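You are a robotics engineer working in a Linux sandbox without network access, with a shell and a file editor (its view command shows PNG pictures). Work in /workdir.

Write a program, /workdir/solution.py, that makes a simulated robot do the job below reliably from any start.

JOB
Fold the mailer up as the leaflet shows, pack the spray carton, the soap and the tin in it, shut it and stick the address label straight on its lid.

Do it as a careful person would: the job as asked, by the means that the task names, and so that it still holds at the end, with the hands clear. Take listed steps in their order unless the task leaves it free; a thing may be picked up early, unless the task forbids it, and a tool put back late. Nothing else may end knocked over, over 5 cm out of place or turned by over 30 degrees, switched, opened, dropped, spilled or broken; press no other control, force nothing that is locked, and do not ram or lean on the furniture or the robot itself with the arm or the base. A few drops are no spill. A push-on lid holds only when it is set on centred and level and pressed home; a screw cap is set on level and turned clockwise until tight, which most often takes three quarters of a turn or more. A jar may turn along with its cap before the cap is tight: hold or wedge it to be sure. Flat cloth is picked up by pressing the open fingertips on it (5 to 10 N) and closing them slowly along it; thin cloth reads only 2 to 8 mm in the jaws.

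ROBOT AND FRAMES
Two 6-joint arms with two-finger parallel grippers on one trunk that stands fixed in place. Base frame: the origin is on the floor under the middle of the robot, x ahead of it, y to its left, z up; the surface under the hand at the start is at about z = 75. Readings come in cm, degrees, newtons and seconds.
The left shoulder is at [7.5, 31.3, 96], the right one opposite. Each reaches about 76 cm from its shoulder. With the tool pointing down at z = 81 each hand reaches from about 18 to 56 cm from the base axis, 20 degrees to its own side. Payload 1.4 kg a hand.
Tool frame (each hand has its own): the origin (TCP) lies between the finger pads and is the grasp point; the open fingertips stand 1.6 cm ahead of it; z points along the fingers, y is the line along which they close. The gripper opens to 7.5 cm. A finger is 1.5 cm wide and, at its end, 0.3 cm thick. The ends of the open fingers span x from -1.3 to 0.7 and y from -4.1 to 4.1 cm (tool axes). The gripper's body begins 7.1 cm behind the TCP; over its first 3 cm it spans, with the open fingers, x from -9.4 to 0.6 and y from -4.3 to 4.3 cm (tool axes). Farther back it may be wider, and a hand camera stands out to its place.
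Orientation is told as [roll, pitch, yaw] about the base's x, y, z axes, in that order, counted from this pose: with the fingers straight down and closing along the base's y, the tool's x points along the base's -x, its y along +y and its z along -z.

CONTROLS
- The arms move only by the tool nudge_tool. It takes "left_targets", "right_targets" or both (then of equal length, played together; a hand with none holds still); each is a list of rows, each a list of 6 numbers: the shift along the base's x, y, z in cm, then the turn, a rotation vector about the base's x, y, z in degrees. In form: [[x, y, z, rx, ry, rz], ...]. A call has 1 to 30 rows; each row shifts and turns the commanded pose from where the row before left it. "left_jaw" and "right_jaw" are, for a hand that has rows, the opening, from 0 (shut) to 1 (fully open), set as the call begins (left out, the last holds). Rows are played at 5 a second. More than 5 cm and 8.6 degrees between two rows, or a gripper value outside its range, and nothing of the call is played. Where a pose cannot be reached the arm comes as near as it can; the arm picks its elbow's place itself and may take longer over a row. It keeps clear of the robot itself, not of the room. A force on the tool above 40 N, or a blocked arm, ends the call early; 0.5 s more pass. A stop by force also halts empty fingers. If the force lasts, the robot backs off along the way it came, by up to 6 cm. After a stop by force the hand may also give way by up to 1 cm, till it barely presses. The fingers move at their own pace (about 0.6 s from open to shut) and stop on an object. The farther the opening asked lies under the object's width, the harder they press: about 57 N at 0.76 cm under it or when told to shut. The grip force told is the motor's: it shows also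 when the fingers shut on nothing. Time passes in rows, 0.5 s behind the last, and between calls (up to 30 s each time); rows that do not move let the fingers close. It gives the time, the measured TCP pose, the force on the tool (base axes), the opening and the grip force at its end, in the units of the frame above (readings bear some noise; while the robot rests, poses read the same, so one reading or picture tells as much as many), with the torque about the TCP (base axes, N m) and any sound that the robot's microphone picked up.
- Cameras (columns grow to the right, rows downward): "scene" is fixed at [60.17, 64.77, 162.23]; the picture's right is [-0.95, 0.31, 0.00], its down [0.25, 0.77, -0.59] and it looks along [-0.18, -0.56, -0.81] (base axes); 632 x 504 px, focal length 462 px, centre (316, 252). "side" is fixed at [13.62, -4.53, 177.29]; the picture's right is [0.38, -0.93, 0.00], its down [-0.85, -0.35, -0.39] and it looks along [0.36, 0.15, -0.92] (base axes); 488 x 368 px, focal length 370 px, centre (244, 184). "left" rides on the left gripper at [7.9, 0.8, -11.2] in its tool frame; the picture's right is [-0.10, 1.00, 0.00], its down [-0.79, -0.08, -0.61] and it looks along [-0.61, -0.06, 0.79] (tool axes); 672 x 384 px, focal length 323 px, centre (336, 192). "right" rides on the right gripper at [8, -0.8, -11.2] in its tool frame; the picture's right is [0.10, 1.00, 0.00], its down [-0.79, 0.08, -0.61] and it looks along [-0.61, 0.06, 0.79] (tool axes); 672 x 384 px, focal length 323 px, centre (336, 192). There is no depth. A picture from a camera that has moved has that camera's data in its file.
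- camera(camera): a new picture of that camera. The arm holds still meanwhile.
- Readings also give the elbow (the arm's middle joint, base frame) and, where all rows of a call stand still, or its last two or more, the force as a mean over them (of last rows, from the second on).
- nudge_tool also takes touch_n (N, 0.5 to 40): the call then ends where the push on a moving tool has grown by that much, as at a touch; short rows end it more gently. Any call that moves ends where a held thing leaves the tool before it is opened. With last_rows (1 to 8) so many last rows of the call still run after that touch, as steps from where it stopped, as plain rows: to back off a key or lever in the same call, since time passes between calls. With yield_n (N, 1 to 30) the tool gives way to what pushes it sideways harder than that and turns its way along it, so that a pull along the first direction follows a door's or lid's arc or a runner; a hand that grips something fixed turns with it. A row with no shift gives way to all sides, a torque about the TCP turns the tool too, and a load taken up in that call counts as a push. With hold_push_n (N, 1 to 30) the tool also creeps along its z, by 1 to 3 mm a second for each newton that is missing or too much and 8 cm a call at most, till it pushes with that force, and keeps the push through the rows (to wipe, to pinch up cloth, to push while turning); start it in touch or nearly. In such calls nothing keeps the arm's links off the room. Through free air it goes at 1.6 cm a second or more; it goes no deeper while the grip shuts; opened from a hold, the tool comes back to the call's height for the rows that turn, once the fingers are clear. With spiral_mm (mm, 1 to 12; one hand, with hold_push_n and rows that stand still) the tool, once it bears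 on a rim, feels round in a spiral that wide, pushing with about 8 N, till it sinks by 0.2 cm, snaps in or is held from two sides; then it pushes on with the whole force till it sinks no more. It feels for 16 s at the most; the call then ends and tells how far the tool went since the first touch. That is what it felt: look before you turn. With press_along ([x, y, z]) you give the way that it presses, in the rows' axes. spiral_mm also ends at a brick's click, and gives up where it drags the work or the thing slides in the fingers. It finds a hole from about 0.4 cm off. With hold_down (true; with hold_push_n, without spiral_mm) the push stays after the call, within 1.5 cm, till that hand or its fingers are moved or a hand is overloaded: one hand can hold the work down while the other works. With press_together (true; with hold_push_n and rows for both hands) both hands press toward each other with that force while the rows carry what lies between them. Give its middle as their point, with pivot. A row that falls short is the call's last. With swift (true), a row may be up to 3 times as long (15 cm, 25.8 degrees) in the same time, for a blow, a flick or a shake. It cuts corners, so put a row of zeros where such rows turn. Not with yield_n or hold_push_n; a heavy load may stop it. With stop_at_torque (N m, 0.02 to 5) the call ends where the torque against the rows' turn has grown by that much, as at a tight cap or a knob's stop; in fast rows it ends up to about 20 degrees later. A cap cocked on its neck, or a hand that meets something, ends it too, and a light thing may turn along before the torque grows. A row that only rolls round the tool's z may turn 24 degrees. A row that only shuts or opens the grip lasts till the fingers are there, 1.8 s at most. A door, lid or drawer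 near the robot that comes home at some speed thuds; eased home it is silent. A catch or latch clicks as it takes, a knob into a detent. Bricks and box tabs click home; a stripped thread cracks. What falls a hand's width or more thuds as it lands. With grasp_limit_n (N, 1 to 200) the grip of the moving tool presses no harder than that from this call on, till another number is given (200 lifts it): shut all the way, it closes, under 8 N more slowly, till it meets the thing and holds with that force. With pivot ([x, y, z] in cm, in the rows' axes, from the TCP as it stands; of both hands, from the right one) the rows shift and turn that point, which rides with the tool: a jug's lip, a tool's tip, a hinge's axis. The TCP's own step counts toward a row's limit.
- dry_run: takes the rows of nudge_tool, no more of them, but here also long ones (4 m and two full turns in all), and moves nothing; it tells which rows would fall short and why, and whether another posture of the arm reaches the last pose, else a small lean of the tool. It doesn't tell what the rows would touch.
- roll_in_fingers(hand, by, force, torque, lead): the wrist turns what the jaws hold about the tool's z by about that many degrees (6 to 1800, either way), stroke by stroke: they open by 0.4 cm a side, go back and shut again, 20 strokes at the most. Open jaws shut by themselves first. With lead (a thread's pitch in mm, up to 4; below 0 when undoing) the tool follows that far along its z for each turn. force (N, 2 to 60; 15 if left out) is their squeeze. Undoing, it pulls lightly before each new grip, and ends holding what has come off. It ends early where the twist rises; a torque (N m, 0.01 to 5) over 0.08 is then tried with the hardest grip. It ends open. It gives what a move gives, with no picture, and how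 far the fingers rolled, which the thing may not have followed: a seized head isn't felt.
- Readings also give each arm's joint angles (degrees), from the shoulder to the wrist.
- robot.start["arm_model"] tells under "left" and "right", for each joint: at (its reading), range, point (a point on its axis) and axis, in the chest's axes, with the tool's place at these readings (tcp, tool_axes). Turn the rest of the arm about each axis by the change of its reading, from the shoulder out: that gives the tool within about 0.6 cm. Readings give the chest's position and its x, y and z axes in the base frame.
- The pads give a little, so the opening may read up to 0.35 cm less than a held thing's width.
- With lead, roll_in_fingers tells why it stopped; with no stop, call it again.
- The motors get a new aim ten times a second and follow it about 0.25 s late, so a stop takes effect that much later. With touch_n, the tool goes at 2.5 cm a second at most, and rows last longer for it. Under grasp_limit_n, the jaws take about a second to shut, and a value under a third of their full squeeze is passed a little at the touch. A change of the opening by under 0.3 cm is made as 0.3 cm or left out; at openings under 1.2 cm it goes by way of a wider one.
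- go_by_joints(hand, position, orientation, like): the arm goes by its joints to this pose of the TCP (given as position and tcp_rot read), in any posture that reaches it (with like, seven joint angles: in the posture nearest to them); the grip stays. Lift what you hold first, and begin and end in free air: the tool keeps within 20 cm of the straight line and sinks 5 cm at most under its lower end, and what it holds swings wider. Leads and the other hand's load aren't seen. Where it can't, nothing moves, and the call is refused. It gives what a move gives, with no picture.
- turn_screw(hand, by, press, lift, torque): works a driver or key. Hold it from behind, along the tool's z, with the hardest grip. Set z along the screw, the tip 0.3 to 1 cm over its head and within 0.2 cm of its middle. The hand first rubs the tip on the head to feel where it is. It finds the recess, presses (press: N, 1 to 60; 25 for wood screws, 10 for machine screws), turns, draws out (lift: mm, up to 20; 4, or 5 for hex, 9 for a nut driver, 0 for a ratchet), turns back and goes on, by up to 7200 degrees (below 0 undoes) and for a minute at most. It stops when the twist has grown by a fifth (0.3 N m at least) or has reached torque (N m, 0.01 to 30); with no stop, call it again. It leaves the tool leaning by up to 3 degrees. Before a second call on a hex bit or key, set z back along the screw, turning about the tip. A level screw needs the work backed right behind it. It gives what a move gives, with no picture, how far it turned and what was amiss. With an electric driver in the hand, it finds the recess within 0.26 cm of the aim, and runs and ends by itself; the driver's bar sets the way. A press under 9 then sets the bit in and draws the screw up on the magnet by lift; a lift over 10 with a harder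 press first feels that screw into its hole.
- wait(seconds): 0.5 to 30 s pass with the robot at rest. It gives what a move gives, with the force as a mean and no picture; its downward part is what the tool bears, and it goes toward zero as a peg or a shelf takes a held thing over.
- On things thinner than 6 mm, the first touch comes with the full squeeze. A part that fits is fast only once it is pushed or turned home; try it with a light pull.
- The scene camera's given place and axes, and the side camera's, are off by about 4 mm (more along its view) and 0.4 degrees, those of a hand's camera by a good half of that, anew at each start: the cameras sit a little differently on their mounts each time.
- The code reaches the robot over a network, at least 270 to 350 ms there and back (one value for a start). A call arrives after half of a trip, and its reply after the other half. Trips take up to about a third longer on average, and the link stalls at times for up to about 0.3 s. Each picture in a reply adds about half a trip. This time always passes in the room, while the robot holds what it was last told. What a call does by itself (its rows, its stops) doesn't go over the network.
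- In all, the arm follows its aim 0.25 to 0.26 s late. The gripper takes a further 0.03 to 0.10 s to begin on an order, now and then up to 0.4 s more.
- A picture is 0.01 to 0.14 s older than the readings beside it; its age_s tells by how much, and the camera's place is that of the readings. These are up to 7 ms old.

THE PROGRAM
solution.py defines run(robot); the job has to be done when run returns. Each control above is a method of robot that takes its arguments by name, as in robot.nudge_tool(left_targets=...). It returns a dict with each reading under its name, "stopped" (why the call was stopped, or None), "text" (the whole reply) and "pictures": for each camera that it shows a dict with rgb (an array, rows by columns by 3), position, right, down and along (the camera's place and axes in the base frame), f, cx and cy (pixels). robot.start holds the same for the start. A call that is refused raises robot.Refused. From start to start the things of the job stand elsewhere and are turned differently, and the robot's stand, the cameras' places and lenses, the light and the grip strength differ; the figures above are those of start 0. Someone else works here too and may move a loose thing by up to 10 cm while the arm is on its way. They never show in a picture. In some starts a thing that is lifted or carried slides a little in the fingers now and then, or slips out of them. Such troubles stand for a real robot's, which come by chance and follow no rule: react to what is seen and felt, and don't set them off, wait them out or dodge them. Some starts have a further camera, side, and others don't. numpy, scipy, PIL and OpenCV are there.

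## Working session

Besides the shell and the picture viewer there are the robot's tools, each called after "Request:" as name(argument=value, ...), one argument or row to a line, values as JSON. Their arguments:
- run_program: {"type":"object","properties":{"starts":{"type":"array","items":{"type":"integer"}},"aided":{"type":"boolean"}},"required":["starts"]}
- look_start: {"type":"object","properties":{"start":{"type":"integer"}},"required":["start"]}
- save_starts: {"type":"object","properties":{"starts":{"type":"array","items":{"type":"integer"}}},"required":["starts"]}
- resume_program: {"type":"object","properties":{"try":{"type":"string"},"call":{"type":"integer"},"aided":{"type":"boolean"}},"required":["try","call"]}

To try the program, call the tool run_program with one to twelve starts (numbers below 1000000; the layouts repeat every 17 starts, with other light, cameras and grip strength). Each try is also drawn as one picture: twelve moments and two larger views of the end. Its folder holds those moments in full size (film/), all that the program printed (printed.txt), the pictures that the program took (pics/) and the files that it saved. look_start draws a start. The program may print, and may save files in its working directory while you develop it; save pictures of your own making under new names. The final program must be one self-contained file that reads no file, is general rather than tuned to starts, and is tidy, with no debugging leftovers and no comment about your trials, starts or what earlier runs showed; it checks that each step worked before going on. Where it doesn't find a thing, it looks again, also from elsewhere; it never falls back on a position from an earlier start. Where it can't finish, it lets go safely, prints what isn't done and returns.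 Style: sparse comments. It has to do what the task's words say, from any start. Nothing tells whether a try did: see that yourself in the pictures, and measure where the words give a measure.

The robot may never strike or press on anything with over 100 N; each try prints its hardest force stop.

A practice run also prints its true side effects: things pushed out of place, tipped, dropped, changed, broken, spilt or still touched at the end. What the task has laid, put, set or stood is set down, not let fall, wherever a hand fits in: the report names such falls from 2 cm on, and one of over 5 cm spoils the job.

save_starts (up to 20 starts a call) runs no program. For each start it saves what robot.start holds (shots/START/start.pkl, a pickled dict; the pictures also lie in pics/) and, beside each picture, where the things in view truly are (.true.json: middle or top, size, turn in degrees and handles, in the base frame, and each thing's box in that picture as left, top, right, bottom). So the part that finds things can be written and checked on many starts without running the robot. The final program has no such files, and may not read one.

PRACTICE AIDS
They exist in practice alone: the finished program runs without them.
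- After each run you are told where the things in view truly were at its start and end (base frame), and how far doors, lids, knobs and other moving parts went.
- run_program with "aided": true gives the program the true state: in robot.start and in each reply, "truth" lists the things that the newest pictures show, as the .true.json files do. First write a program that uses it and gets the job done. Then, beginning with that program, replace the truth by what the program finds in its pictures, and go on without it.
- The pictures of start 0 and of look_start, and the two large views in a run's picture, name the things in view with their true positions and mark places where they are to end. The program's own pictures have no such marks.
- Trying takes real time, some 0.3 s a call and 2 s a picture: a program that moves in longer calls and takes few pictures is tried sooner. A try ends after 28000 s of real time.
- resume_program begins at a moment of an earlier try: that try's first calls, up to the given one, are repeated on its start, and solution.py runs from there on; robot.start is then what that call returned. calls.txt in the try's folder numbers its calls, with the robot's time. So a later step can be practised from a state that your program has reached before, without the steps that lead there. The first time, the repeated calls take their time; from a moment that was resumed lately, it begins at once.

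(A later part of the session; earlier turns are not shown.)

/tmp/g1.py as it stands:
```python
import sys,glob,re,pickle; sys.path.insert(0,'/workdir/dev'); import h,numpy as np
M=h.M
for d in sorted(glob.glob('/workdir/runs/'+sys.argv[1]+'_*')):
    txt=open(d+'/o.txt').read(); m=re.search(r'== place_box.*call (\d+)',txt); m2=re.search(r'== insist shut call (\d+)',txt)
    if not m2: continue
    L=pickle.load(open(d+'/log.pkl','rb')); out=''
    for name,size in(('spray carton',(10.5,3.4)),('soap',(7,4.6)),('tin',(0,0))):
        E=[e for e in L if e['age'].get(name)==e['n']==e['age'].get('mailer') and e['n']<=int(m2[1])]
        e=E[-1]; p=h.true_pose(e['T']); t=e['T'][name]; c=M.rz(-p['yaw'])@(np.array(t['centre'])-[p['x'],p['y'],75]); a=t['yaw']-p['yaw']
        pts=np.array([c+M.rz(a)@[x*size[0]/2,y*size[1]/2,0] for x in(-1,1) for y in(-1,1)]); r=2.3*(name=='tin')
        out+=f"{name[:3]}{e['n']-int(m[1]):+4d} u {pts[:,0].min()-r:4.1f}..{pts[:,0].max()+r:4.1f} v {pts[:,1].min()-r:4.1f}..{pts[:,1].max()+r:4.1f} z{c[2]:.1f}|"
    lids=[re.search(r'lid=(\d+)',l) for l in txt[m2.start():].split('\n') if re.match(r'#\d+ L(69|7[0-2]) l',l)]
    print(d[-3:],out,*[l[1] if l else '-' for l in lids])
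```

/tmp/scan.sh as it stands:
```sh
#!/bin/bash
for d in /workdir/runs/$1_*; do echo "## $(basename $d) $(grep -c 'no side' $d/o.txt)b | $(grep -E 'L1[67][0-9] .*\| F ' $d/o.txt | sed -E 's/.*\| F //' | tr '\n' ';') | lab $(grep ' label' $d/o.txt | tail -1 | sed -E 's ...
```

Request:
run_program(
  starts=[226,231,194,243,248,245,249,242],
  aided=true,
)

```text
start 226: the program ran to its end; ended at 563 s after 324 calls; force stops 0; side effects: none; picture: runs/122_start226/film.png
truly, at the start (base frame, cm): mailer middle [28.8, 15.5, 75.1], turned -114.0 degrees; spray carton middle [38.8, 46.6, 75.9], turned -67.0 degrees; mailer inside top [29.2, 15.3, 75.3], turned -114.0 degrees; soap middle [27.2, -19.9, 75.8], turned -86.0 degrees; tin middle [48.7, 30.7, 75.8], turned 78.0 degrees; address label middle [35.7, -27.0, 82.5], turned -96.0 degrees; mailer right inner wall middle [20.2, -3.5, 75.1], turned to 0.0 degrees (shut 90.0, open 0.0); mailer right wall top middle [21.7, -0.1, 75.1], turned to 0.0 degrees (shut 90.0, open 0.0); mailer right back ear middle [32.0, 0.8, 75.1], turned to 0.0 degrees (shut 90.0, open 0.0); mailer right outer wall middle [23.3, 3.3, 75.1], turned to -0.0 degrees (shut 90.0, open 0.0); mailer right lid wing middle [40.6, -2.2, 75.1], turned to 0.0 degrees (shut 90.0, open 0.0); mailer right front ear middle [15.7, 8.2, 75.1], turned to -0.0 degrees (shut 90.0, open 0.0); mailer back wall middle [37.1, 11.7, 75.1], turned to -0.0 degrees (shut 90.0, open 0.0); mailer lid middle [45.2, 8.0, 75.1], turned to -0.0 degrees (shut 90.0, open 0.0); label feeder middle [40.0, -27.4, 78.7], turned -96.0 degrees; mailer front wall middle [20.5, 19.2, 75.1], turned to 0.0 degrees (shut 90.0, open 0.0)
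truly, at the end (base frame, cm): mailer middle [41.2, 14.5, 77.3], turned -66.0 degrees; spray carton middle [50.6, 48.3, 75.9], turned -71.0 degrees; mailer inside top [41.5, 14.7, 77.3], turned -66.0 degrees; soap middle [27.2, -19.9, 75.8], turned -86.0 degrees; tin middle [53.7, 35.5, 75.8], turned 83.0 degrees; address label middle [35.7, -27.0, 82.5], turned -96.0 degrees; mailer right back ear middle [52.0, 8.9, 78.6], turned to 88.2 degrees (shut 90.0, open 0.0); mailer left back ear middle [43.7, 28.2, 77.7], turned to 38.5 degrees (shut 90.0, open 0.0); mailer right outer wall middle [46.6, 2.4, 77.3], turned to 1.1 degrees (shut 90.0, open 0.0); mailer right front ear middle [42.8, 5.5, 82.1], turned to 102.5 degrees (shut 90.0, open 0.0); mailer left lid wing middle [52.1, 31.8, 79.0], turned to -0.4 degrees (shut 90.0, open 0.0); mailer left outer wall middle [35.7, 26.7, 77.3], turned to 0.1 degrees (shut 90.0, open 0.0); mailer right wall top middle [48.2, -1.0, 77.4], turned to 3.3 degrees (shut 90.0, open 0.0); mailer left front ear middle [35.5, 21.9, 82.1], turned to 99.4 degrees (shut 90.0, open 0.0); mailer back wall middle [49.0, 18.0, 76.2], turned to 39.3 degrees (shut 90.0, open 0.0); mailer right lid wing middle [61.3, 11.2, 79.0], turned to 0.0 degrees (shut 90.0, open 0.0)
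truly, parts that move: mailer right inner wall turns from 90 (shut) to 0 (open) degrees: 0 at the start, 0 to 47.1 on the way, 19.3 at the end; mailer right wall top turns from 90 (shut) to 0 (open) degrees: 0 at the start, 0 to 15.7 on the way, 3.3 at the end; mailer right back ear turns from 90 (shut) to 0 (open) degrees: 0 at the start, -0.1 to 172 on the way, 88.2 at the end; mailer right outer wall turns from 90 (shut) to 0 (open) degrees: -0 at the start, -0.2 to 2.6 on the way, 1.1 at the end; mailer right lid wing turns from 90 (shut) to 0 (open) degrees: 0 at the start, 0 to 0.1 on the way, 0 at the end; mailer right front ear turns from 90 (shut) to 0 (open) degrees: -0 at the start, -2.2 to 172 on the way, 102.5 at the end; mailer back wall turns from 90 (shut) to 0 (open) degrees: -0 at the start, -0 to 92.4 on the way, 39.3 at the end; mailer lid turns from 90 (shut) to 0 (open) degrees: -0 at the start, -1 to 1.1 on the way, 0.7 at the end

start 231: the program ran to its end; ended at 1080 s after 588 calls; force stops 0; side effects: none; picture: runs/122_start231/film.png
truly, at the start (base frame, cm): mailer middle [29.0, 2.5, 75.1], turned -112.0 degrees; spray carton middle [53.5, 31.6, 75.9], turned 167.0 degrees; mailer inside top [29.3, 2.4, 75.3], turned -112.0 degrees; soap middle [21.7, -29.3, 75.8], turned 73.0 degrees; tin middle [26.9, 31.8, 75.8], turned 62.0 degrees; address label middle [36.8, -28.7, 82.5], turned -71.0 degrees; mailer left outer wall middle [34.0, 14.8, 75.1], turned to -0.0 degrees (shut 90.0, open 0.0); mailer left front ear middle [25.2, 17.0, 75.1], turned to -0.0 degrees (shut 90.0, open 0.0); mailer left wall top middle [35.4, 18.3, 75.1], turned to 0.0 degrees (shut 90.0, open 0.0); mailer left inner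 wall middle [36.8, 21.8, 75.1], turned to 0.0 degrees (shut 90.0, open 0.0); mailer left back ear middle [41.8, 10.2, 75.1], turned to 0.0 degrees (shut 90.0, open 0.0); mailer front wall middle [20.6, 6.0, 75.1], turned to 0.0 degrees (shut 90.0, open 0.0); mailer right back ear middle [32.7, -12.0, 75.1], turned to 0.0 degrees (shut 90.0, open 0.0); mailer right wall top middle [22.5, -13.3, 75.1], turned to 0.0 degrees (shut 90.0, open 0.0); mailer right outer wall middle [23.9, -9.8, 75.1], turned to -0.0 degrees (shut 90.0, open 0.0); mailer right inner wall middle [21.1, -16.7, 75.1], turned to 0.0 degrees (shut 90.0, open 0.0)
truly, at the end (base frame, cm): address label middle [41.2, -1.0, 82.0], turned -90.0 degrees; label feeder middle [40.8, -27.3, 78.7], turned -71.0 degrees; mailer right wall top middle [41.4, -8.6, 82.1], turned to 88.6 degrees (shut 90.0, open 0.0); mailer left wall top middle [41.0, 10.4, 82.1], turned to 87.1 degrees (shut 90.0, open 0.0); mailer right front ear middle [38.3, -8.7, 78.5], turned to 89.6 degrees (shut 90.0, open 0.0); mailer right outer wall middle [41.4, -9.0, 78.6], turned to 89.6 degrees (shut 90.0, open 0.0); mailer left outer wall middle [41.0, 10.7, 78.6], turned to 89.6 degrees (shut 90.0, open 0.0); mailer right lid wing middle [41.6, -7.8, 79.3], turned to 89.2 degrees (shut 90.0, open 0.0); mailer left lid wing middle [41.2, 9.6, 79.3], turned to 89.2 degrees (shut 90.0, open 0.0); mailer right inner wall middle [41.4, -8.2, 78.7], turned to 90.8 degrees (shut 90.0, open 0.0); mailer left inner wall middle [41.1, 10.0, 78.7], turned to 92.3 degrees (shut 90.0, open 0.0); mailer lid middle [41.3, 0.9, 81.8], turned to 91.4 degrees (shut 90.0, open 0.0); mailer front wall middle [35.6, 0.8, 78.6], turned to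 89.4 degrees (shut 90.0, open 0.0); mailer tuck flap middle [35.9, 0.8, 78.5], turned to 88.2 degrees (shut 90.0, open 0.0); mailer back wall middle [46.8, 1.0, 78.6], turned to 91.0 degrees (shut 90.0, open 0.0); mailer leaflet middle [74.9, 14.1, 88.3], turned -89.0 degrees
truly, parts that move: mailer left outer wall turns from 90 (shut) to 0 (open) degrees: -0 at the start, -0.2 to 90.5 on the way, 89.6 at the end; mailer left front ear turns from 90 (shut) to 0 (open) degrees: -0 at the start, -1.2 to 172 on the way, 89.6 at the end; mailer left wall top turns from 90 (shut) to 0 (open) degrees: 0 at the start, 0 to 98.2 on the way, 87.1 at the end; mailer left inner wall turns from 90 (shut) to 0 (open) degrees: 0 at the start, 0 to 112.3 on the way, 92.3 at the end; mailer left back ear turns from 90 (shut) to 0 (open) degrees: 0 at the start, -0.1 to 172 on the way, 89.5 at the end; mailer front wall turns from 90 (shut) to 0 (open) degrees: 0 at the start, 0 to 135 on the way, 89.4 at the end; mailer right back ear turns from 90 (shut) to 0 (open) degrees: 0 at the start, -0.1 to 172 on the way, 89.5 at the end; mailer right wall top turns from 90 (shut) to 0 (open) degrees: 0 at the start, 0 to 97.9 on the way, 88.6 at the end

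start 194: the program ran to its end; ended at 1013 s after 541 calls; force stops 0; side effects: none; picture: runs/122_start194/film.png
truly, at the start (base frame, cm): mailer middle [36.8, 10.4, 75.1], turned -85.0 degrees; spray carton middle [45.6, 42.2, 75.9], turned -72.0 degrees; mailer inside top [37.2, 10.5, 75.3], turned -85.0 degrees; soap middle [35.1, -20.7, 75.8], turned -83.0 degrees; tin middle [59.7, 29.3, 75.8], turned 119.0 degrees; address label middle [44.9, -27.3, 82.5], turned -75.0 degrees; mailer right front ear middle [28.9, -2.3, 75.1], turned to -0.0 degrees (shut 90.0, open 0.0); mailer right wall top middle [38.3, -6.6, 75.1], turned to 0.0 degrees (shut 90.0, open 0.0); mailer right outer wall middle [37.9, -2.8, 75.1], turned to -0.0 degrees (shut 90.0, open 0.0); mailer right inner wall middle [38.6, -10.3, 75.1], turned to 0.0 degrees (shut 90.0, open 0.0); mailer front wall middle [27.8, 9.7, 75.1], turned to -0.0 degrees (shut 90.0, open 0.0); mailer right back ear middle [46.8, -0.8, 75.1], turned to 0.0 degrees (shut 90.0, open 0.0); mailer left inner wall middle [35.0, 31.2, 75.1], turned to 0.0 degrees (shut 90.0, open 0.0); mailer left wall top middle [35.4, 27.5, 75.1], turned to 0.0 degrees (shut 90.0, open 0.0); mailer back wall middle [45.9, 11.2, 75.1], turned to -0.0 degrees (shut 90.0, open 0.0); label feeder middle [49.0, -26.2, 78.7], turned -75.0 degrees
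truly, at the end (base frame, cm): mailer middle [40.5, 1.1, 75.1], turned -89.0 degrees; spray carton middle [42.9, 4.2, 76.2], turned -89.0 degrees; soap middle [40.2, -4.8, 76.1], turned 2.0 degrees; tin middle [39.0, 4.1, 76.1], turned 121.0 degrees; address label middle [40.5, -1.0, 82.0], turned -91.0 degrees; mailer right wall top middle [40.7, -8.4, 82.1], turned to 89.1 degrees (shut 90.0, open 0.0); mailer left wall top middle [40.3, 10.6, 82.1], turned to 88.0 degrees (shut 90.0, open 0.0); mailer right front ear middle [37.5, -8.5, 78.5], turned to 89.5 degrees (shut 90.0, open 0.0); mailer left front ear middle [37.1, 10.5, 78.5], turned to 89.6 degrees (shut 90.0, open 0.0); mailer right outer wall middle [40.7, -8.8, 78.6], turned to 89.6 degrees (shut 90.0, open 0.0); mailer left outer wall middle [40.2, 10.9, 78.6], turned to 89.6 degrees (shut 90.0, open 0.0); mailer right lid wing middle [40.9, -7.7, 79.3], turned to 89.2 degrees (shut 90.0, open 0.0); mailer right inner wall middle [40.7, -8.1, 78.7], turned to 90.3 degrees (shut 90.0, open 0.0); mailer left lid wing middle [40.4, 9.8, 79.3], turned to 89.2 degrees (shut 90.0, open 0.0); mailer left inner wall middle [40.3, 10.2, 78.7], turned to 91.4 degrees (shut 90.0, open 0.0); label feeder middle [49.0, -26.2, 78.7], turned -75.0 degrees
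truly, parts that move: mailer right front ear turns from 90 (shut) to 0 (open) degrees: -0 at the start, -1.6 to 172 on the way, 89.5 at the end; mailer right wall top turns from 90 (shut) to 0 (open) degrees: 0 at the start, 0 to 98.5 on the way, 89.1 at the end; mailer right outer wall turns from 90 (shut) to 0 (open) degrees: -0 at the start, -0 to 90.4 on the way, 89.6 at the end; mailer right inner wall turns from 90 (shut) to 0 (open) degrees: 0 at the start, 0 to 106.6 on the way, 90.3 at the end; mailer front wall turns from 90 (shut) to 0 (open) degrees: -0 at the start, -0 to 135.2 on the way, 89.4 at the end; mailer right back ear turns from 90 (shut) to 0 (open) degrees: 0 at the start, 0 to 172 on the way, 89.5 at the end; mailer left inner wall turns from 90 (shut) to 0 (open) degrees: 0 at the start, 0 to 109.8 on the way, 91.4 at the end; mailer left wall top turns from 90 (shut) to 0 (open) degrees: 0 at the start, 0 to 98 on the way, 88 at the end

start 243: the program ran to its end; ended at 733 s after 399 calls; force stops 1, the hardest at 40 N; side effects: none; picture: runs/122_start243/film.png
truly, at the start (base frame, cm): mailer middle [28.8, 15.5, 75.1], turned -114.0 degrees; spray carton middle [38.8, 46.6, 75.9], turned -67.0 degrees; mailer inside top [29.2, 15.3, 75.3], turned -114.0 degrees; soap middle [27.2, -19.9, 75.8], turned -86.0 degrees; tin middle [48.7, 30.7, 75.8], turned 78.0 degrees; address label middle [35.7, -27.0, 82.5], turned -96.0 degrees; mailer left outer wall middle [34.3, 27.6, 75.1], turned to -0.0 degrees (shut 90.0, open 0.0); mailer right back ear middle [32.0, 0.8, 75.1], turned to 0.0 degrees (shut 90.0, open 0.0); mailer right wall top middle [21.7, -0.1, 75.1], turned to 0.0 degrees (shut 90.0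, open 0.0); mailer right outer wall middle [23.3, 3.3, 75.1], turned to -0.0 degrees (shut 90.0, open 0.0); mailer right inner wall middle [20.2, -3.5, 75.1], turned to 0.0 degrees (shut 90.0, open 0.0); mailer left wall top middle [35.8, 31.0, 75.1], turned to 0.0 degrees (shut 90.0, open 0.0); mailer left front ear middle [25.6, 30.1, 75.1], turned to -0.0 degrees (shut 90.0, open 0.0); mailer left back ear middle [41.9, 22.7, 75.1], turned to 0.0 degrees (shut 90.0, open 0.0); mailer front wall middle [20.5, 19.2, 75.1], turned to 0.0 degrees (shut 90.0, open 0.0); mailer left inner wall middle [37.4, 34.4, 75.1], turned to 0.0 degrees (shut 90.0, open 0.0)
truly, at the end (base frame, cm): mailer middle [42.3, 9.4, 75.1], turned -93.0 degrees; spray carton middle [44.8, 11.7, 76.2], turned -94.0 degrees; mailer inside top [42.7, 9.4, 75.3], turned -93.0 degrees; soap middle [19.6, -25.5, 75.8], turned -102.0 degrees; tin middle [54.0, 34.4, 75.8], turned 82.0 degrees; address label middle [35.7, -27.0, 82.5], turned -96.0 degrees; label feeder middle [40.0, -27.4, 78.7], turned -96.0 degrees; mailer left wall top middle [42.8, 18.9, 82.0], turned to 90.6 degrees (shut 90.0, open 0.0); mailer left lid wing middle [48.8, 20.3, 87.5], turned to -0.3 degrees (shut 90.0, open 0.0); mailer left front ear middle [39.6, 19.0, 78.5], turned to 89.5 degrees (shut 90.0, open 0.0); mailer left outer wall middle [42.8, 19.2, 78.6], turned to 89.6 degrees (shut 90.0, open 0.0); mailer left inner wall middle [42.8, 18.5, 78.6], turned to 88.8 degrees (shut 90.0, open 0.0); mailer left back ear middle [46.0, 18.7, 78.5], turned to 89.5 degrees (shut 90.0, open 0.0); mailer front wall middle [36.6, 9.7, 78.6], turned to 89.2 degrees (shut 90.0, open 0.0); mailer tuck flap middle [48.4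, 9.1, 96.1], turned to -0.0 degrees (shut 90.0, open 0.0); mailer lid middle [48.2, 9.1, 87.5], turned to -0.6 degrees (shut 90.0, open 0.0)
truly, parts that move: mailer left outer wall turns from 90 (shut) to 0 (open) degrees: -0 at the start, -0 to 90.7 on the way, 89.6 at the end; mailer right back ear turns from 90 (shut) to 0 (open) degrees: 0 at the start, -0.1 to 172 on the way, 89.5 at the end; mailer right wall top turns from 90 (shut) to 0 (open) degrees: 0 at the start, 0 to 98.6 on the way, 91.1 at the end; mailer right outer wall turns from 90 (shut) to 0 (open) degrees: -0 at the start, -0.1 to 90.6 on the way, 89.6 at the end; mailer right inner wall turns from 90 (shut) to 0 (open) degrees: 0 at the start, 0 to 111.1 on the way, 88.3 at the end; mailer left wall top turns from 90 (shut) to 0 (open) degrees: 0 at the start, 0 to 97.9 on the way, 90.6 at the end; mailer left front ear turns from 90 (shut) to 0 (open) degrees: -0 at the start, -3.2 to 172 on the way, 89.5 at the end; mailer left back ear turns from 90 (shut) to 0 (open) degrees: 0 at the start, -0.1 to 172 on the way, 89.5 at the end

start 248: the program ran to its end; ended at 1073 s after 565 calls; force stops 1, the hardest at 40 N; side effects: none; picture: runs/122_start248/film.png
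truly, at the start (base frame, cm): mailer middle [29.0, 2.5, 75.1], turned -112.0 degrees; spray carton middle [53.5, 31.6, 75.9], turned 167.0 degrees; mailer inside top [29.3, 2.4, 75.3], turned -112.0 degrees; soap middle [21.7, -29.3, 75.8], turned 73.0 degrees; tin middle [26.9, 31.8, 75.8], turned 62.0 degrees; address label middle [36.8, -28.7, 82.5], turned -71.0 degrees; mailer left wall top middle [35.4, 18.3, 75.1], turned to 0.0 degrees (shut 90.0, open 0.0); mailer right back ear middle [32.7, -12.0, 75.1], turned to 0.0 degrees (shut 90.0, open 0.0); mailer left inner wall middle [36.8, 21.8, 75.1], turned to 0.0 degrees (shut 90.0, open 0.0); mailer left outer wall middle [34.0, 14.8, 75.1], turned to -0.0 degrees (shut 90.0, open 0.0); mailer right outer wall middle [23.9, -9.8, 75.1], turned to -0.0 degrees (shut 90.0, open 0.0); mailer right wall top middle [22.5, -13.3, 75.1], turned to 0.0 degrees (shut 90.0, open 0.0); mailer right inner wall middle [21.1, -16.7, 75.1], turned to 0.0 degrees (shut 90.0, open 0.0); mailer left front ear middle [25.2, 17.0, 75.1], turned to -0.0 degrees (shut 90.0, open 0.0); mailer right lid wing middle [41.4, -14.7, 75.1], turned to 0.0 degrees (shut 90.0, open 0.0); mailer left back ear middle [41.8, 10.2, 75.1], turned to 0.0 degrees (shut 90.0, open 0.0)
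truly, at the end (base frame, cm): mailer middle [40.9, 0.6, 75.1], turned -90.0 degrees; mailer inside top [41.3, 0.6, 75.3], turned -90.0 degrees; soap middle [40.4, -5.1, 76.1], turned 0.0 degrees; tin middle [39.2, 3.6, 76.1], turned 58.0 degrees; address label middle [41.0, -1.1, 82.1], turned -91.0 degrees; label feeder middle [40.8, -27.3, 78.7], turned -71.0 degrees; mailer left wall top middle [40.9, 10.1, 82.1], turned to 88.0 degrees (shut 90.0, open 0.0); mailer right wall top middle [40.9, -9.0, 82.1], turned to 87.4 degrees (shut 90.0, open 0.0); mailer left front ear middle [37.7, 10.1, 78.5], turned to 89.5 degrees (shut 90.0, open 0.0); mailer right front ear middle [37.8, -9.0, 78.5], turned to 89.5 degrees (shut 90.0, open 0.0); mailer left outer wall middle [40.9, 10.4, 78.6], turned to 89.6 degrees (shut 90.0, open 0.0); mailer right outer wall middle [40.9, -9.3, 78.6], turned to 89.6 degrees (shut 90.0, open 0.0); mailer left lid wing middle [41.1, 9.3, 79.3], turned to 89.2 degrees (shut 90.0, open 0.0); mailer right lid wing middle [41.1, -8.2, 79.3], turned to 89.2 degrees (shut 90.0, open 0.0); mailer left inner wall middle [40.9, 9.7, 78.7], turned to 91.4 degrees (shut 90.0, open 0.0); mailer right inner wall middle [40.9, -8.6, 78.7], turned to 92.0 degrees (shut 90.0, open 0.0)
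truly, parts that move: mailer left wall top turns from 90 (shut) to 0 (open) degrees: 0 at the start, 0 to 98 on the way, 88 at the end; mailer right back ear turns from 90 (shut) to 0 (open) degrees: 0 at the start, -0.1 to 172 on the way, 89.5 at the end; mailer left inner wall turns from 90 (shut) to 0 (open) degrees: 0 at the start, 0 to 109.3 on the way, 91.4 at the end; mailer left outer wall turns from 90 (shut) to 0 (open) degrees: -0 at the start, -0 to 90.7 on the way, 89.6 at the end; mailer right outer wall turns from 90 (shut) to 0 (open) degrees: -0 at the start, -0 to 90.4 on the way, 89.6 at the end; mailer right wall top turns from 90 (shut) to 0 (open) degrees: 0 at the start, 0 to 97 on the way, 87.4 at the end; mailer right inner wall turns from 90 (shut) to 0 (open) degrees: 0 at the start, 0 to 111.4 on the way, 92 at the end; mailer left front ear turns from 90 (shut) to 0 (open) degrees: -0 at the start, -5.7 to 172 on the way, 89.5 at the end

start 245: the program ran to its end; ended at 1004 s after 519 calls; force stops 0; side effects: none; picture: runs/122_start245/film.png
truly, at the start (base frame, cm): mailer middle [36.8, 10.4, 75.1], turned -85.0 degrees; spray carton middle [45.6, 42.2, 75.9], turned -72.0 degrees; mailer inside top [37.2, 10.5, 75.3], turned -85.0 degrees; soap middle [35.1, -20.7, 75.8], turned -83.0 degrees; tin middle [59.7, 29.3, 75.8], turned 119.0 degrees; address label middle [44.9, -27.3, 82.5], turned -75.0 degrees; mailer right front ear middle [28.9, -2.3, 75.1], turned to -0.0 degrees (shut 90.0, open 0.0); mailer right outer wall middle [37.9, -2.8, 75.1], turned to -0.0 degrees (shut 90.0, open 0.0); mailer right wall top middle [38.3, -6.6, 75.1], turned to 0.0 degrees (shut 90.0, open 0.0);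 mailer right inner wall middle [38.6, -10.3, 75.1], turned to 0.0 degrees (shut 90.0, open 0.0); mailer front wall middle [27.8, 9.7, 75.1], turned to -0.0 degrees (shut 90.0, open 0.0); mailer right back ear middle [46.8, -0.8, 75.1], turned to 0.0 degrees (shut 90.0, open 0.0); mailer left inner wall middle [35.0, 31.2, 75.1], turned to 0.0 degrees (shut 90.0, open 0.0); mailer back wall middle [45.9, 11.2, 75.1], turned to -0.0 degrees (shut 90.0, open 0.0); mailer left front ear middle [26.9, 21.6, 75.1], turned to -0.0 degrees (shut 90.0, open 0.0); mailer left wall top middle [35.4, 27.5, 75.1], turned to 0.0 degrees (shut 90.0, open 0.0)
truly, at the end (base frame, cm): mailer middle [41.5, 0.0, 75.1], turned -89.0 degrees; spray carton middle [43.8, 2.9, 76.2], turned -90.0 degrees; soap middle [41.3, -5.8, 76.1], turned 1.0 degrees; tin middle [39.8, 2.9, 76.1], turned 120.0 degrees; address label middle [41.9, -2.3, 82.0], turned -93.0 degrees; mailer right wall top middle [41.7, -9.5, 82.1], turned to 89.3 degrees (shut 90.0, open 0.0); mailer left wall top middle [41.4, 9.5, 82.1], turned to 87.7 degrees (shut 90.0, open 0.0); mailer right front ear middle [38.5, -9.5, 78.5], turned to 89.5 degrees (shut 90.0, open 0.0); mailer left front ear middle [38.2, 9.5, 78.5], turned to 89.5 degrees (shut 90.0, open 0.0); mailer right outer wall middle [41.7, -9.8, 78.6], turned to 89.6 degrees (shut 90.0, open 0.0); mailer left outer wall middle [41.4, 9.9, 78.6], turned to 89.6 degrees (shut 90.0, open 0.0); mailer right lid wing middle [41.8, -8.7, 79.3], turned to 89.4 degrees (shut 90.0, open 0.0); mailer left lid wing middle [41.6, 8.7, 79.3], turned to 91.0 degrees (shut 90.0, open 0.0); label feeder middle [49.0, -26.2, 78.7], turned -75.0 degrees; mailer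 right inner wall middle [41.7, -9.1, 78.7], turned to 90.1 degrees (shut 90.0, open 0.0); mailer left inner wall middle [41.4, 9.2, 78.7], turned to 91.7 degrees (shut 90.0, open 0.0)
truly, parts that move: mailer right front ear turns from 90 (shut) to 0 (open) degrees: -0 at the start, -2.5 to 172 on the way, 89.5 at the end; mailer right outer wall turns from 90 (shut) to 0 (open) degrees: -0 at the start, -0.1 to 90.4 on the way, 89.6 at the end; mailer right wall top turns from 90 (shut) to 0 (open) degrees: 0 at the start, 0 to 98.8 on the way, 89.3 at the end; mailer right inner wall turns from 90 (shut) to 0 (open) degrees: 0 at the start, 0 to 105 on the way, 90.1 at the end; mailer front wall turns from 90 (shut) to 0 (open) degrees: -0 at the start, -0 to 135.8 on the way, 89.4 at the end; mailer right back ear turns from 90 (shut) to 0 (open) degrees: 0 at the start, 0 to 172 on the way, 89.5 at the end; mailer left inner wall turns from 90 (shut) to 0 (open) degrees: 0 at the start, 0 to 109.9 on the way, 91.7 at the end; mailer back wall turns from 90 (shut) to 0 (open) degrees: -0 at the start, -0 to 92.4 on the way, 91 at the end

start 249: the program ran to its end; ended at 1022 s after 576 calls; force stops 0; side effects: none; picture: runs/122_start249/film.png
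truly, at the start (base frame, cm): mailer middle [29.4, 13.2, 75.1], turned -113.0 degrees; spray carton middle [47.5, 42.4, 75.9], turned -138.0 degrees; mailer inside top [29.7, 13.1, 75.3], turned -113.0 degrees; soap middle [23.1, -21.0, 75.8], turned -171.0 degrees; tin middle [49.0, 27.4, 75.8], turned -150.0 degrees; address label middle [37.8, -31.2, 82.5], turned -90.0 degrees; mailer left outer wall middle [34.7, 25.4, 75.1], turned to -0.0 degrees (shut 90.0, open 0.0); mailer right outer wall middle [24.1, 1.0, 75.1], turned to -0.0 degrees (shut 90.0, open 0.0); mailer left front ear middle [25.9, 27.8, 75.1], turned to -0.0 degrees (shut 90.0, open 0.0); mailer right wall top middle [22.6, -2.4, 75.1], turned to 0.0 degrees (shut 90.0, open 0.0); mailer right back ear middle [32.8, -1.3, 75.1], turned to 0.0 degrees (shut 90.0, open 0.0); mailer left wall top middle [36.2, 28.9, 75.1], turned to 0.0 degrees (shut 90.0, open 0.0); mailer right inner wall middle [21.1, -5.8, 75.1], turned to 0.0 degrees (shut 90.0, open 0.0); mailer left inner wall middle [37.7, 32.3, 75.1], turned to 0.0 degrees (shut 90.0, open 0.0); mailer front wall middle [21.1, 16.9, 75.1], turned to 0.0 degrees (shut 90.0, open 0.0); mailer left back ear middle [42.4, 20.7, 75.1], turned to 0.0 degrees (shut 90.0, open 0.0)
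truly, at the end (base frame, cm): address label middle [41.5, -1.1, 82.1], turned -91.0 degrees; mailer right wall top middle [41.1, -8.7, 82.1], turned to 87.6 degrees (shut 90.0, open 0.0); mailer left wall top middle [41.6, 10.3, 82.1], turned to 85.7 degrees (shut 90.0, open 0.0); label feeder middle [42.1, -31.2, 78.7], turned -90.0 degrees; mailer right outer wall middle [41.1, -9.0, 78.6], turned to 89.6 degrees (shut 90.0, open 0.0); mailer right lid wing middle [41.3, -7.9, 79.3], turned to 89.2 degrees (shut 90.0, open 0.0); mailer right inner wall middle [41.1, -8.3, 78.7], turned to 91.8 degrees (shut 90.0, open 0.0); mailer left outer wall middle [41.6, 10.7, 78.6], turned to 89.6 degrees (shut 90.0, open 0.0); mailer left lid wing middle [41.7, 9.5, 79.3], turned to 89.2 degrees (shut 90.0, open 0.0); mailer left inner wall middle [41.6, 9.9, 78.7], turned to 93.7 degrees (shut 90.0, open 0.0); mailer lid middle [41.4, 0.8, 81.8], turned to 91.4 degrees (shut 90.0, open 0.0); mailer front wall middle [35.6, 1.0, 78.6], turned to 89.4 degrees (shut 90.0, open 0.0); mailer tuck flap middle [35.9, 0.9, 78.5], turned to 88.2 degrees (shut 90.0, open 0.0); mailer back wall middle [46.9, 0.7, 78.6], turned to 91.0 degrees (shut 90.0, open 0.0); mailer leaflet middle [74.5, 4.0, 88.3], turned -90.0 degrees
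truly, parts that move: mailer left outer wall turns from 90 (shut) to 0 (open) degrees: -0 at the start, -0.2 to 90.5 on the way, 89.6 at the end; mailer right outer wall turns from 90 (shut) to 0 (open) degrees: -0 at the start, -0.2 to 90.6 on the way, 89.6 at the end; mailer left front ear turns from 90 (shut) to 0 (open) degrees: -0 at the start, -0.3 to 172 on the way, 89.6 at the end; mailer right wall top turns from 90 (shut) to 0 (open) degrees: 0 at the start, 0 to 98.1 on the way, 87.6 at the end; mailer right back ear turns from 90 (shut) to 0 (open) degrees: 0 at the start, -0.1 to 172 on the way, 89.5 at the end; mailer left wall top turns from 90 (shut) to 0 (open) degrees: 0 at the start, 0 to 88.1 on the way, 85.7 at the end; mailer right inner wall turns from 90 (shut) to 0 (open) degrees: 0 at the start, 0 to 110.1 on the way, 91.8 at the end; mailer left inner wall turns from 90 (shut) to 0 (open) degrees: 0 at the start, 0 to 106 on the way, 93.7 at the end

start 242: the program ran to its end; ended at 961 s after 517 calls; force stops 0; side effects: none; picture: runs/122_start242/film.png
truly, at the start (base frame, cm): mailer middle [32.6, 6.7, 75.1], turned -93.0 degrees; spray carton middle [48.3, 46.3, 75.9], turned 73.0 degrees; mailer inside top [33.0, 6.7, 75.3], turned -93.0 degrees; soap middle [35.5, -27.4, 75.8], turned -124.0 degrees; tin middle [64.2, 22.0, 75.8], turned 35.0 degrees; address label middle [48.5, -22.6, 82.5], turned -122.0 degrees; mailer left wall top middle [33.5, 23.8, 75.1], turned to 0.0 degrees (shut 90.0, open 0.0); mailer right front ear middle [23.0, -4.8, 75.1], turned to -0.0 degrees (shut 90.0, open 0.0); mailer left inner wall middle [33.7, 27.5, 75.1], turned to 0.0 degrees (shut 90.0, open 0.0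); mailer left outer wall middle [33.3, 20.0, 75.1], turned to -0.0 degrees (shut 90.0, open 0.0); mailer right outer wall middle [31.8, -6.5, 75.1], turned to -0.0 degrees (shut 90.0, open 0.0); mailer right wall top middle [31.6, -10.3, 75.1], turned to 0.0 degrees (shut 90.0, open 0.0); mailer left back ear middle [42.2, 18.2, 75.1], turned to 0.0 degrees (shut 90.0, open 0.0); mailer right inner wall middle [31.4, -14.0, 75.1], turned to 0.0 degrees (shut 90.0, open 0.0); mailer front wall middle [23.5, 7.2, 75.1], turned to -0.0 degrees (shut 90.0, open 0.0); mailer left front ear middle [24.3, 19.2, 75.1], turned to -0.0 degrees (shut 90.0, open 0.0)
truly, at the end (base frame, cm): mailer middle [41.2, 0.7, 75.1], turned -90.0 degrees; spray carton middle [43.8, 3.5, 76.2], turned -91.0 degrees; soap middle [41.0, -5.1, 76.1], turned 180.0 degrees; tin middle [39.3, 3.6, 76.1], turned 43.0 degrees; address label middle [40.9, -1.1, 82.0], turned -91.0 degrees; mailer right wall top middle [41.1, -8.8, 82.1], turned to 88.8 degrees (shut 90.0, open 0.0); mailer left wall top middle [41.2, 10.2, 82.1], turned to 89.4 degrees (shut 90.0, open 0.0); mailer right front ear middle [38.0, -8.8, 78.5], turned to 89.5 degrees (shut 90.0, open 0.0); mailer right outer wall middle [41.1, -9.1, 78.6], turned to 89.6 degrees (shut 90.0, open 0.0); mailer right lid wing middle [41.3, -8.0, 79.3], turned to 89.2 degrees (shut 90.0, open 0.0); mailer right inner wall middle [41.1, -8.4, 78.7], turned to 90.6 degrees (shut 90.0, open 0.0); mailer left front ear middle [38.0, 10.2, 78.5], turned to 89.5 degrees (shut 90.0, open 0.0); mailer left outer wall middle [41.2, 10.6, 78.6], turned to 89.6 degrees (shut 90.0, open 0.0); mailer left lid wing middle [41.4, 9.4, 79.3], turned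 to 89.2 degrees (shut 90.0, open 0.0); mailer left inner wall middle [41.2, 9.8, 78.7], turned to 90.0 degrees (shut 90.0, open 0.0); mailer left back ear middle [44.3, 10.2, 78.4], turned to 89.5 degrees (shut 90.0, open 0.0)
truly, parts that move: mailer left wall top turns from 90 (shut) to 0 (open) degrees: 0 at the start, 0 to 97.9 on the way, 89.4 at the end; mailer right front ear turns from 90 (shut) to 0 (open) degrees: -0 at the start, -3.6 to 172 on the way, 89.5 at the end; mailer left inner wall turns from 90 (shut) to 0 (open) degrees: 0 at the start, 0 to 99.8 on the way, 90 at the end; mailer left outer wall turns from 90 (shut) to 0 (open) degrees: -0 at the start, -0.1 to 90.4 on the way, 89.6 at the end; mailer right outer wall turns from 90 (shut) to 0 (open) degrees: -0 at the start, -0 to 90.4 on the way, 89.6 at the end; mailer right wall top turns from 90 (shut) to 0 (open) degrees: 0 at the start, 0 to 98.9 on the way, 88.8 at the end; mailer left back ear turns from 90 (shut) to 0 (open) degrees: 0 at the start, 0 to 172 on the way, 89.5 at the end; mailer right inner wall turns from 90 (shut) to 0 (open) degrees: 0 at the start, 0 to 105.3 on the way, 90.6 at the end
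```

```bash
cd /workdir; for d in runs/122_*; do ls $d/o.txt >/dev/null; done; /tmp/scan.sh 122; python3 /tmp/g1.py 122
```

```text
## 122_start194 1b |  | lab (([-0. , -2.1, 7. ]), -2.0)
survey:19 clear_t:27 drag:12 raise_f:28 raise_f:28 crease_:33 fold_fr:70 bar_wal:49 roll_wa:11 seat_wa:19 unbar:10 roll_wa:11 seat_wa:11 leave_w:8 pack:17 pack:25 pack:17 place_b:15 fold_wi:42 crease_:25 shut:22 take_la:20 stick_l:22 
## 122_start226 1b | 65.4/80.5 B 32.6/29.5; | lab 
 !! 17 ["left hand out of reach, approached as far as the arm can: row 8 (row 8: the arm would meet the robot's body; short by 0.4 cm and 4.0 degrees)"]
== let go call 279 | back=30 front=80 lbear=38 lfear=100 @40.2,13.9,31
== EXC call 324 Failed('the back ears could not be taken') ['insist:105', 'bar_walls:175', 'lay_bar:146', 'raise_back:130', 'take_back_ears:121'] | back=39 rbear=88 @41.2,14.5,24
survey:19 clear_t:18 drag:19 raise_f:28 raise_f:28 crease_:33 fold_fr:70 bar_wal:109 
## 122_start231 0b |  | lab (([-0. , -1.9, 7. ]), -1.0)
survey:20 clear_t:27 drag:22 raise_f:31 raise_f:31 crease_:35 fold_fr:78 bar_wal:47 roll_wa:11 seat_wa:11 unbar:12 roll_wa:11 seat_wa:11 leave_w:9 pack:18 pack:26 pack:26 place_b:17 fold_wi:47 crease_:27 shut:24 take_la:23 stick_l:24 
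## 122_start242 1b |  | lab (([-0.3, -1.8, 7. ]), -1.0)
 !! 460 ['stopped in row 18 (right hand): the held thing left the tool
survey:19 clear_t:27 drag:12 raise_f:28 raise_f:28 crease_:33 fold_fr:70 bar_wal:44 roll_wa:11 seat_wa:8 unbar:10 roll_wa:11 seat_wa:11 leave_w:8 pack:18 pack:17 pack:17 place_b:15 fold_wi:42 crease_:25 shut:23 take_la:18 stick_l:22 
## 122_start243 1b |  | lab 
 !! 37 ["right hand out of reach, approached as far as the arm can: row 16 (row 16: the arm would meet the robot's body; short by 0.7 cm and 1.0 degrees)"]
 !! 39 ["right hand out of reach, approached as far as the arm can: row 1 (row 1: the arm would meet the robot's body; short by 3.4 cm and 1.0 degrees)"]
 !! 51 ["right hand out of reach, approached as far as the arm can: row 13 (row 13: the arm would meet the robot's body; short by 1.0 cm and 0.0 degrees)"]
 !! 53 ["right hand out of reach, approached as far as the arm can: row 1 (row 1: the arm would meet the robot's body; short by 3.7 cm and 1.0 degrees)"]
 !! 300 ['stopped in row 1 (left hand): the force on the tool passed its limit at 40 N (the readings are from after the stop)
 !! 363 ["right hand out of reach, approached as far as the arm can: row 15 (row 15: the arm would meet the robot's body; short by 0.6 cm and 0.0 degrees)"]
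 !! 365 ["right hand out of reach, approached as far as the arm can: row 1 (row 1: the arm would meet the robot's body; short by 3.8 cm and 1.0 degrees)"]
 !! 368 ["stopped in row 18 (right hand): the arm was blocked (arm near the robot's body)
survey:19 clear_t:36 drag:19 raise_f:28 raise_f:28 crease_:33 fold_fr:70 bar_wal:54 roll_wa:11 seat_wa:10 unbar:10 roll_wa:11 seat_wa:8 leave_w:8 pack:17 pack:37 
## 122_start245 1b |  | lab (([ 0.4, -2.3, 7. ]), -4.0)
survey:19 clear_t:27 drag:12 raise_f:28 raise_f:28 crease_:33 fold_fr:70 bar_wal:44 roll_wa:11 seat_wa:8 unbar:10 roll_wa:11 seat_wa:8 leave_w:8 pack:17 pack:25 pack:17 place_b:15 fold_wi:42 crease_:25 shut:22 take_la:17 stick_l:22 
## 122_start248 1b |  | lab (([ 0.1, -1.7, 7.1]), -1.0)
 !! 294 ['stopped in row 1 (right hand): the force on the tool passed its limit at 40 N (the readings are from after the stop)
survey:19 clear_t:27 drag:23 raise_f:28 raise_f:28 crease_:33 fold_fr:70 bar_wal:49 roll_wa:11 seat_wa:26 unbar:10 roll_wa:11 seat_wa:8 leave_w:8 pack:17 pack:25 pack:25 place_b:15 fold_wi:42 crease_:25 shut:22 take_la:20 stick_l:23 
## 122_start249 0b |  | lab (([ 0.2, -1.9, 7.1]), 0.0)
survey:20 clear_t:28 drag:22 raise_f:31 raise_f:31 crease_:35 fold_fr:78 bar_wal:52 roll_wa:11 seat_wa:11 unbar:12 roll_wa:11 seat_wa:8 leave_w:9 pack:19 pack:18 pack:18 place_b:17 fold_wi:47 crease_:27 shut:24 take_la:23 stick_l:24 
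194 spr +82 u  0.8.. 4.2 v -2.2.. 8.2 z1.2|soa +82 u -3.9.. 3.1 v -8.2..-3.4 z1.1|tin +82 u -3.8.. 0.8 v  0.7.. 5.3 z1.1|
231 spr +91 u  0.6.. 4.0 v -2.5.. 8.0 z1.2|soa +91 u -3.9.. 3.3 v -8.1..-3.3 z1.1|tin +91 u -4.0.. 0.6 v  0.8.. 5.4 z1.1|
242 spr +82 u  1.0.. 4.4 v -2.5.. 8.1 z1.2|soa +82 u -3.6.. 3.4 v -8.1..-3.5 z1.1|tin +82 u -4.2.. 0.4 v  0.6.. 5.2 z1.1|
245 spr +82 u  0.6.. 4.1 v -2.4.. 8.1 z1.2|soa +82 u -3.8.. 3.2 v -8.0..-3.4 z1.1|tin +82 u -3.9.. 0.7 v  0.6.. 5.2 z1.1|
248 spr +82 u  0.5.. 4.1 v -2.8.. 7.8 z1.2|soa +82 u -4.0.. 3.0 v -8.1..-3.3 z1.1|tin +82 u -4.0.. 0.6 v  0.7.. 5.3 z1.1|
249 spr +91 u  0.7.. 4.1 v -2.4.. 8.1 z1.2|soa +91 u -3.7.. 3.3 v -7.9..-3.3 z1.1|tin +91 u -3.9.. 0.7 v  0.7.. 5.3 z1.1|
```

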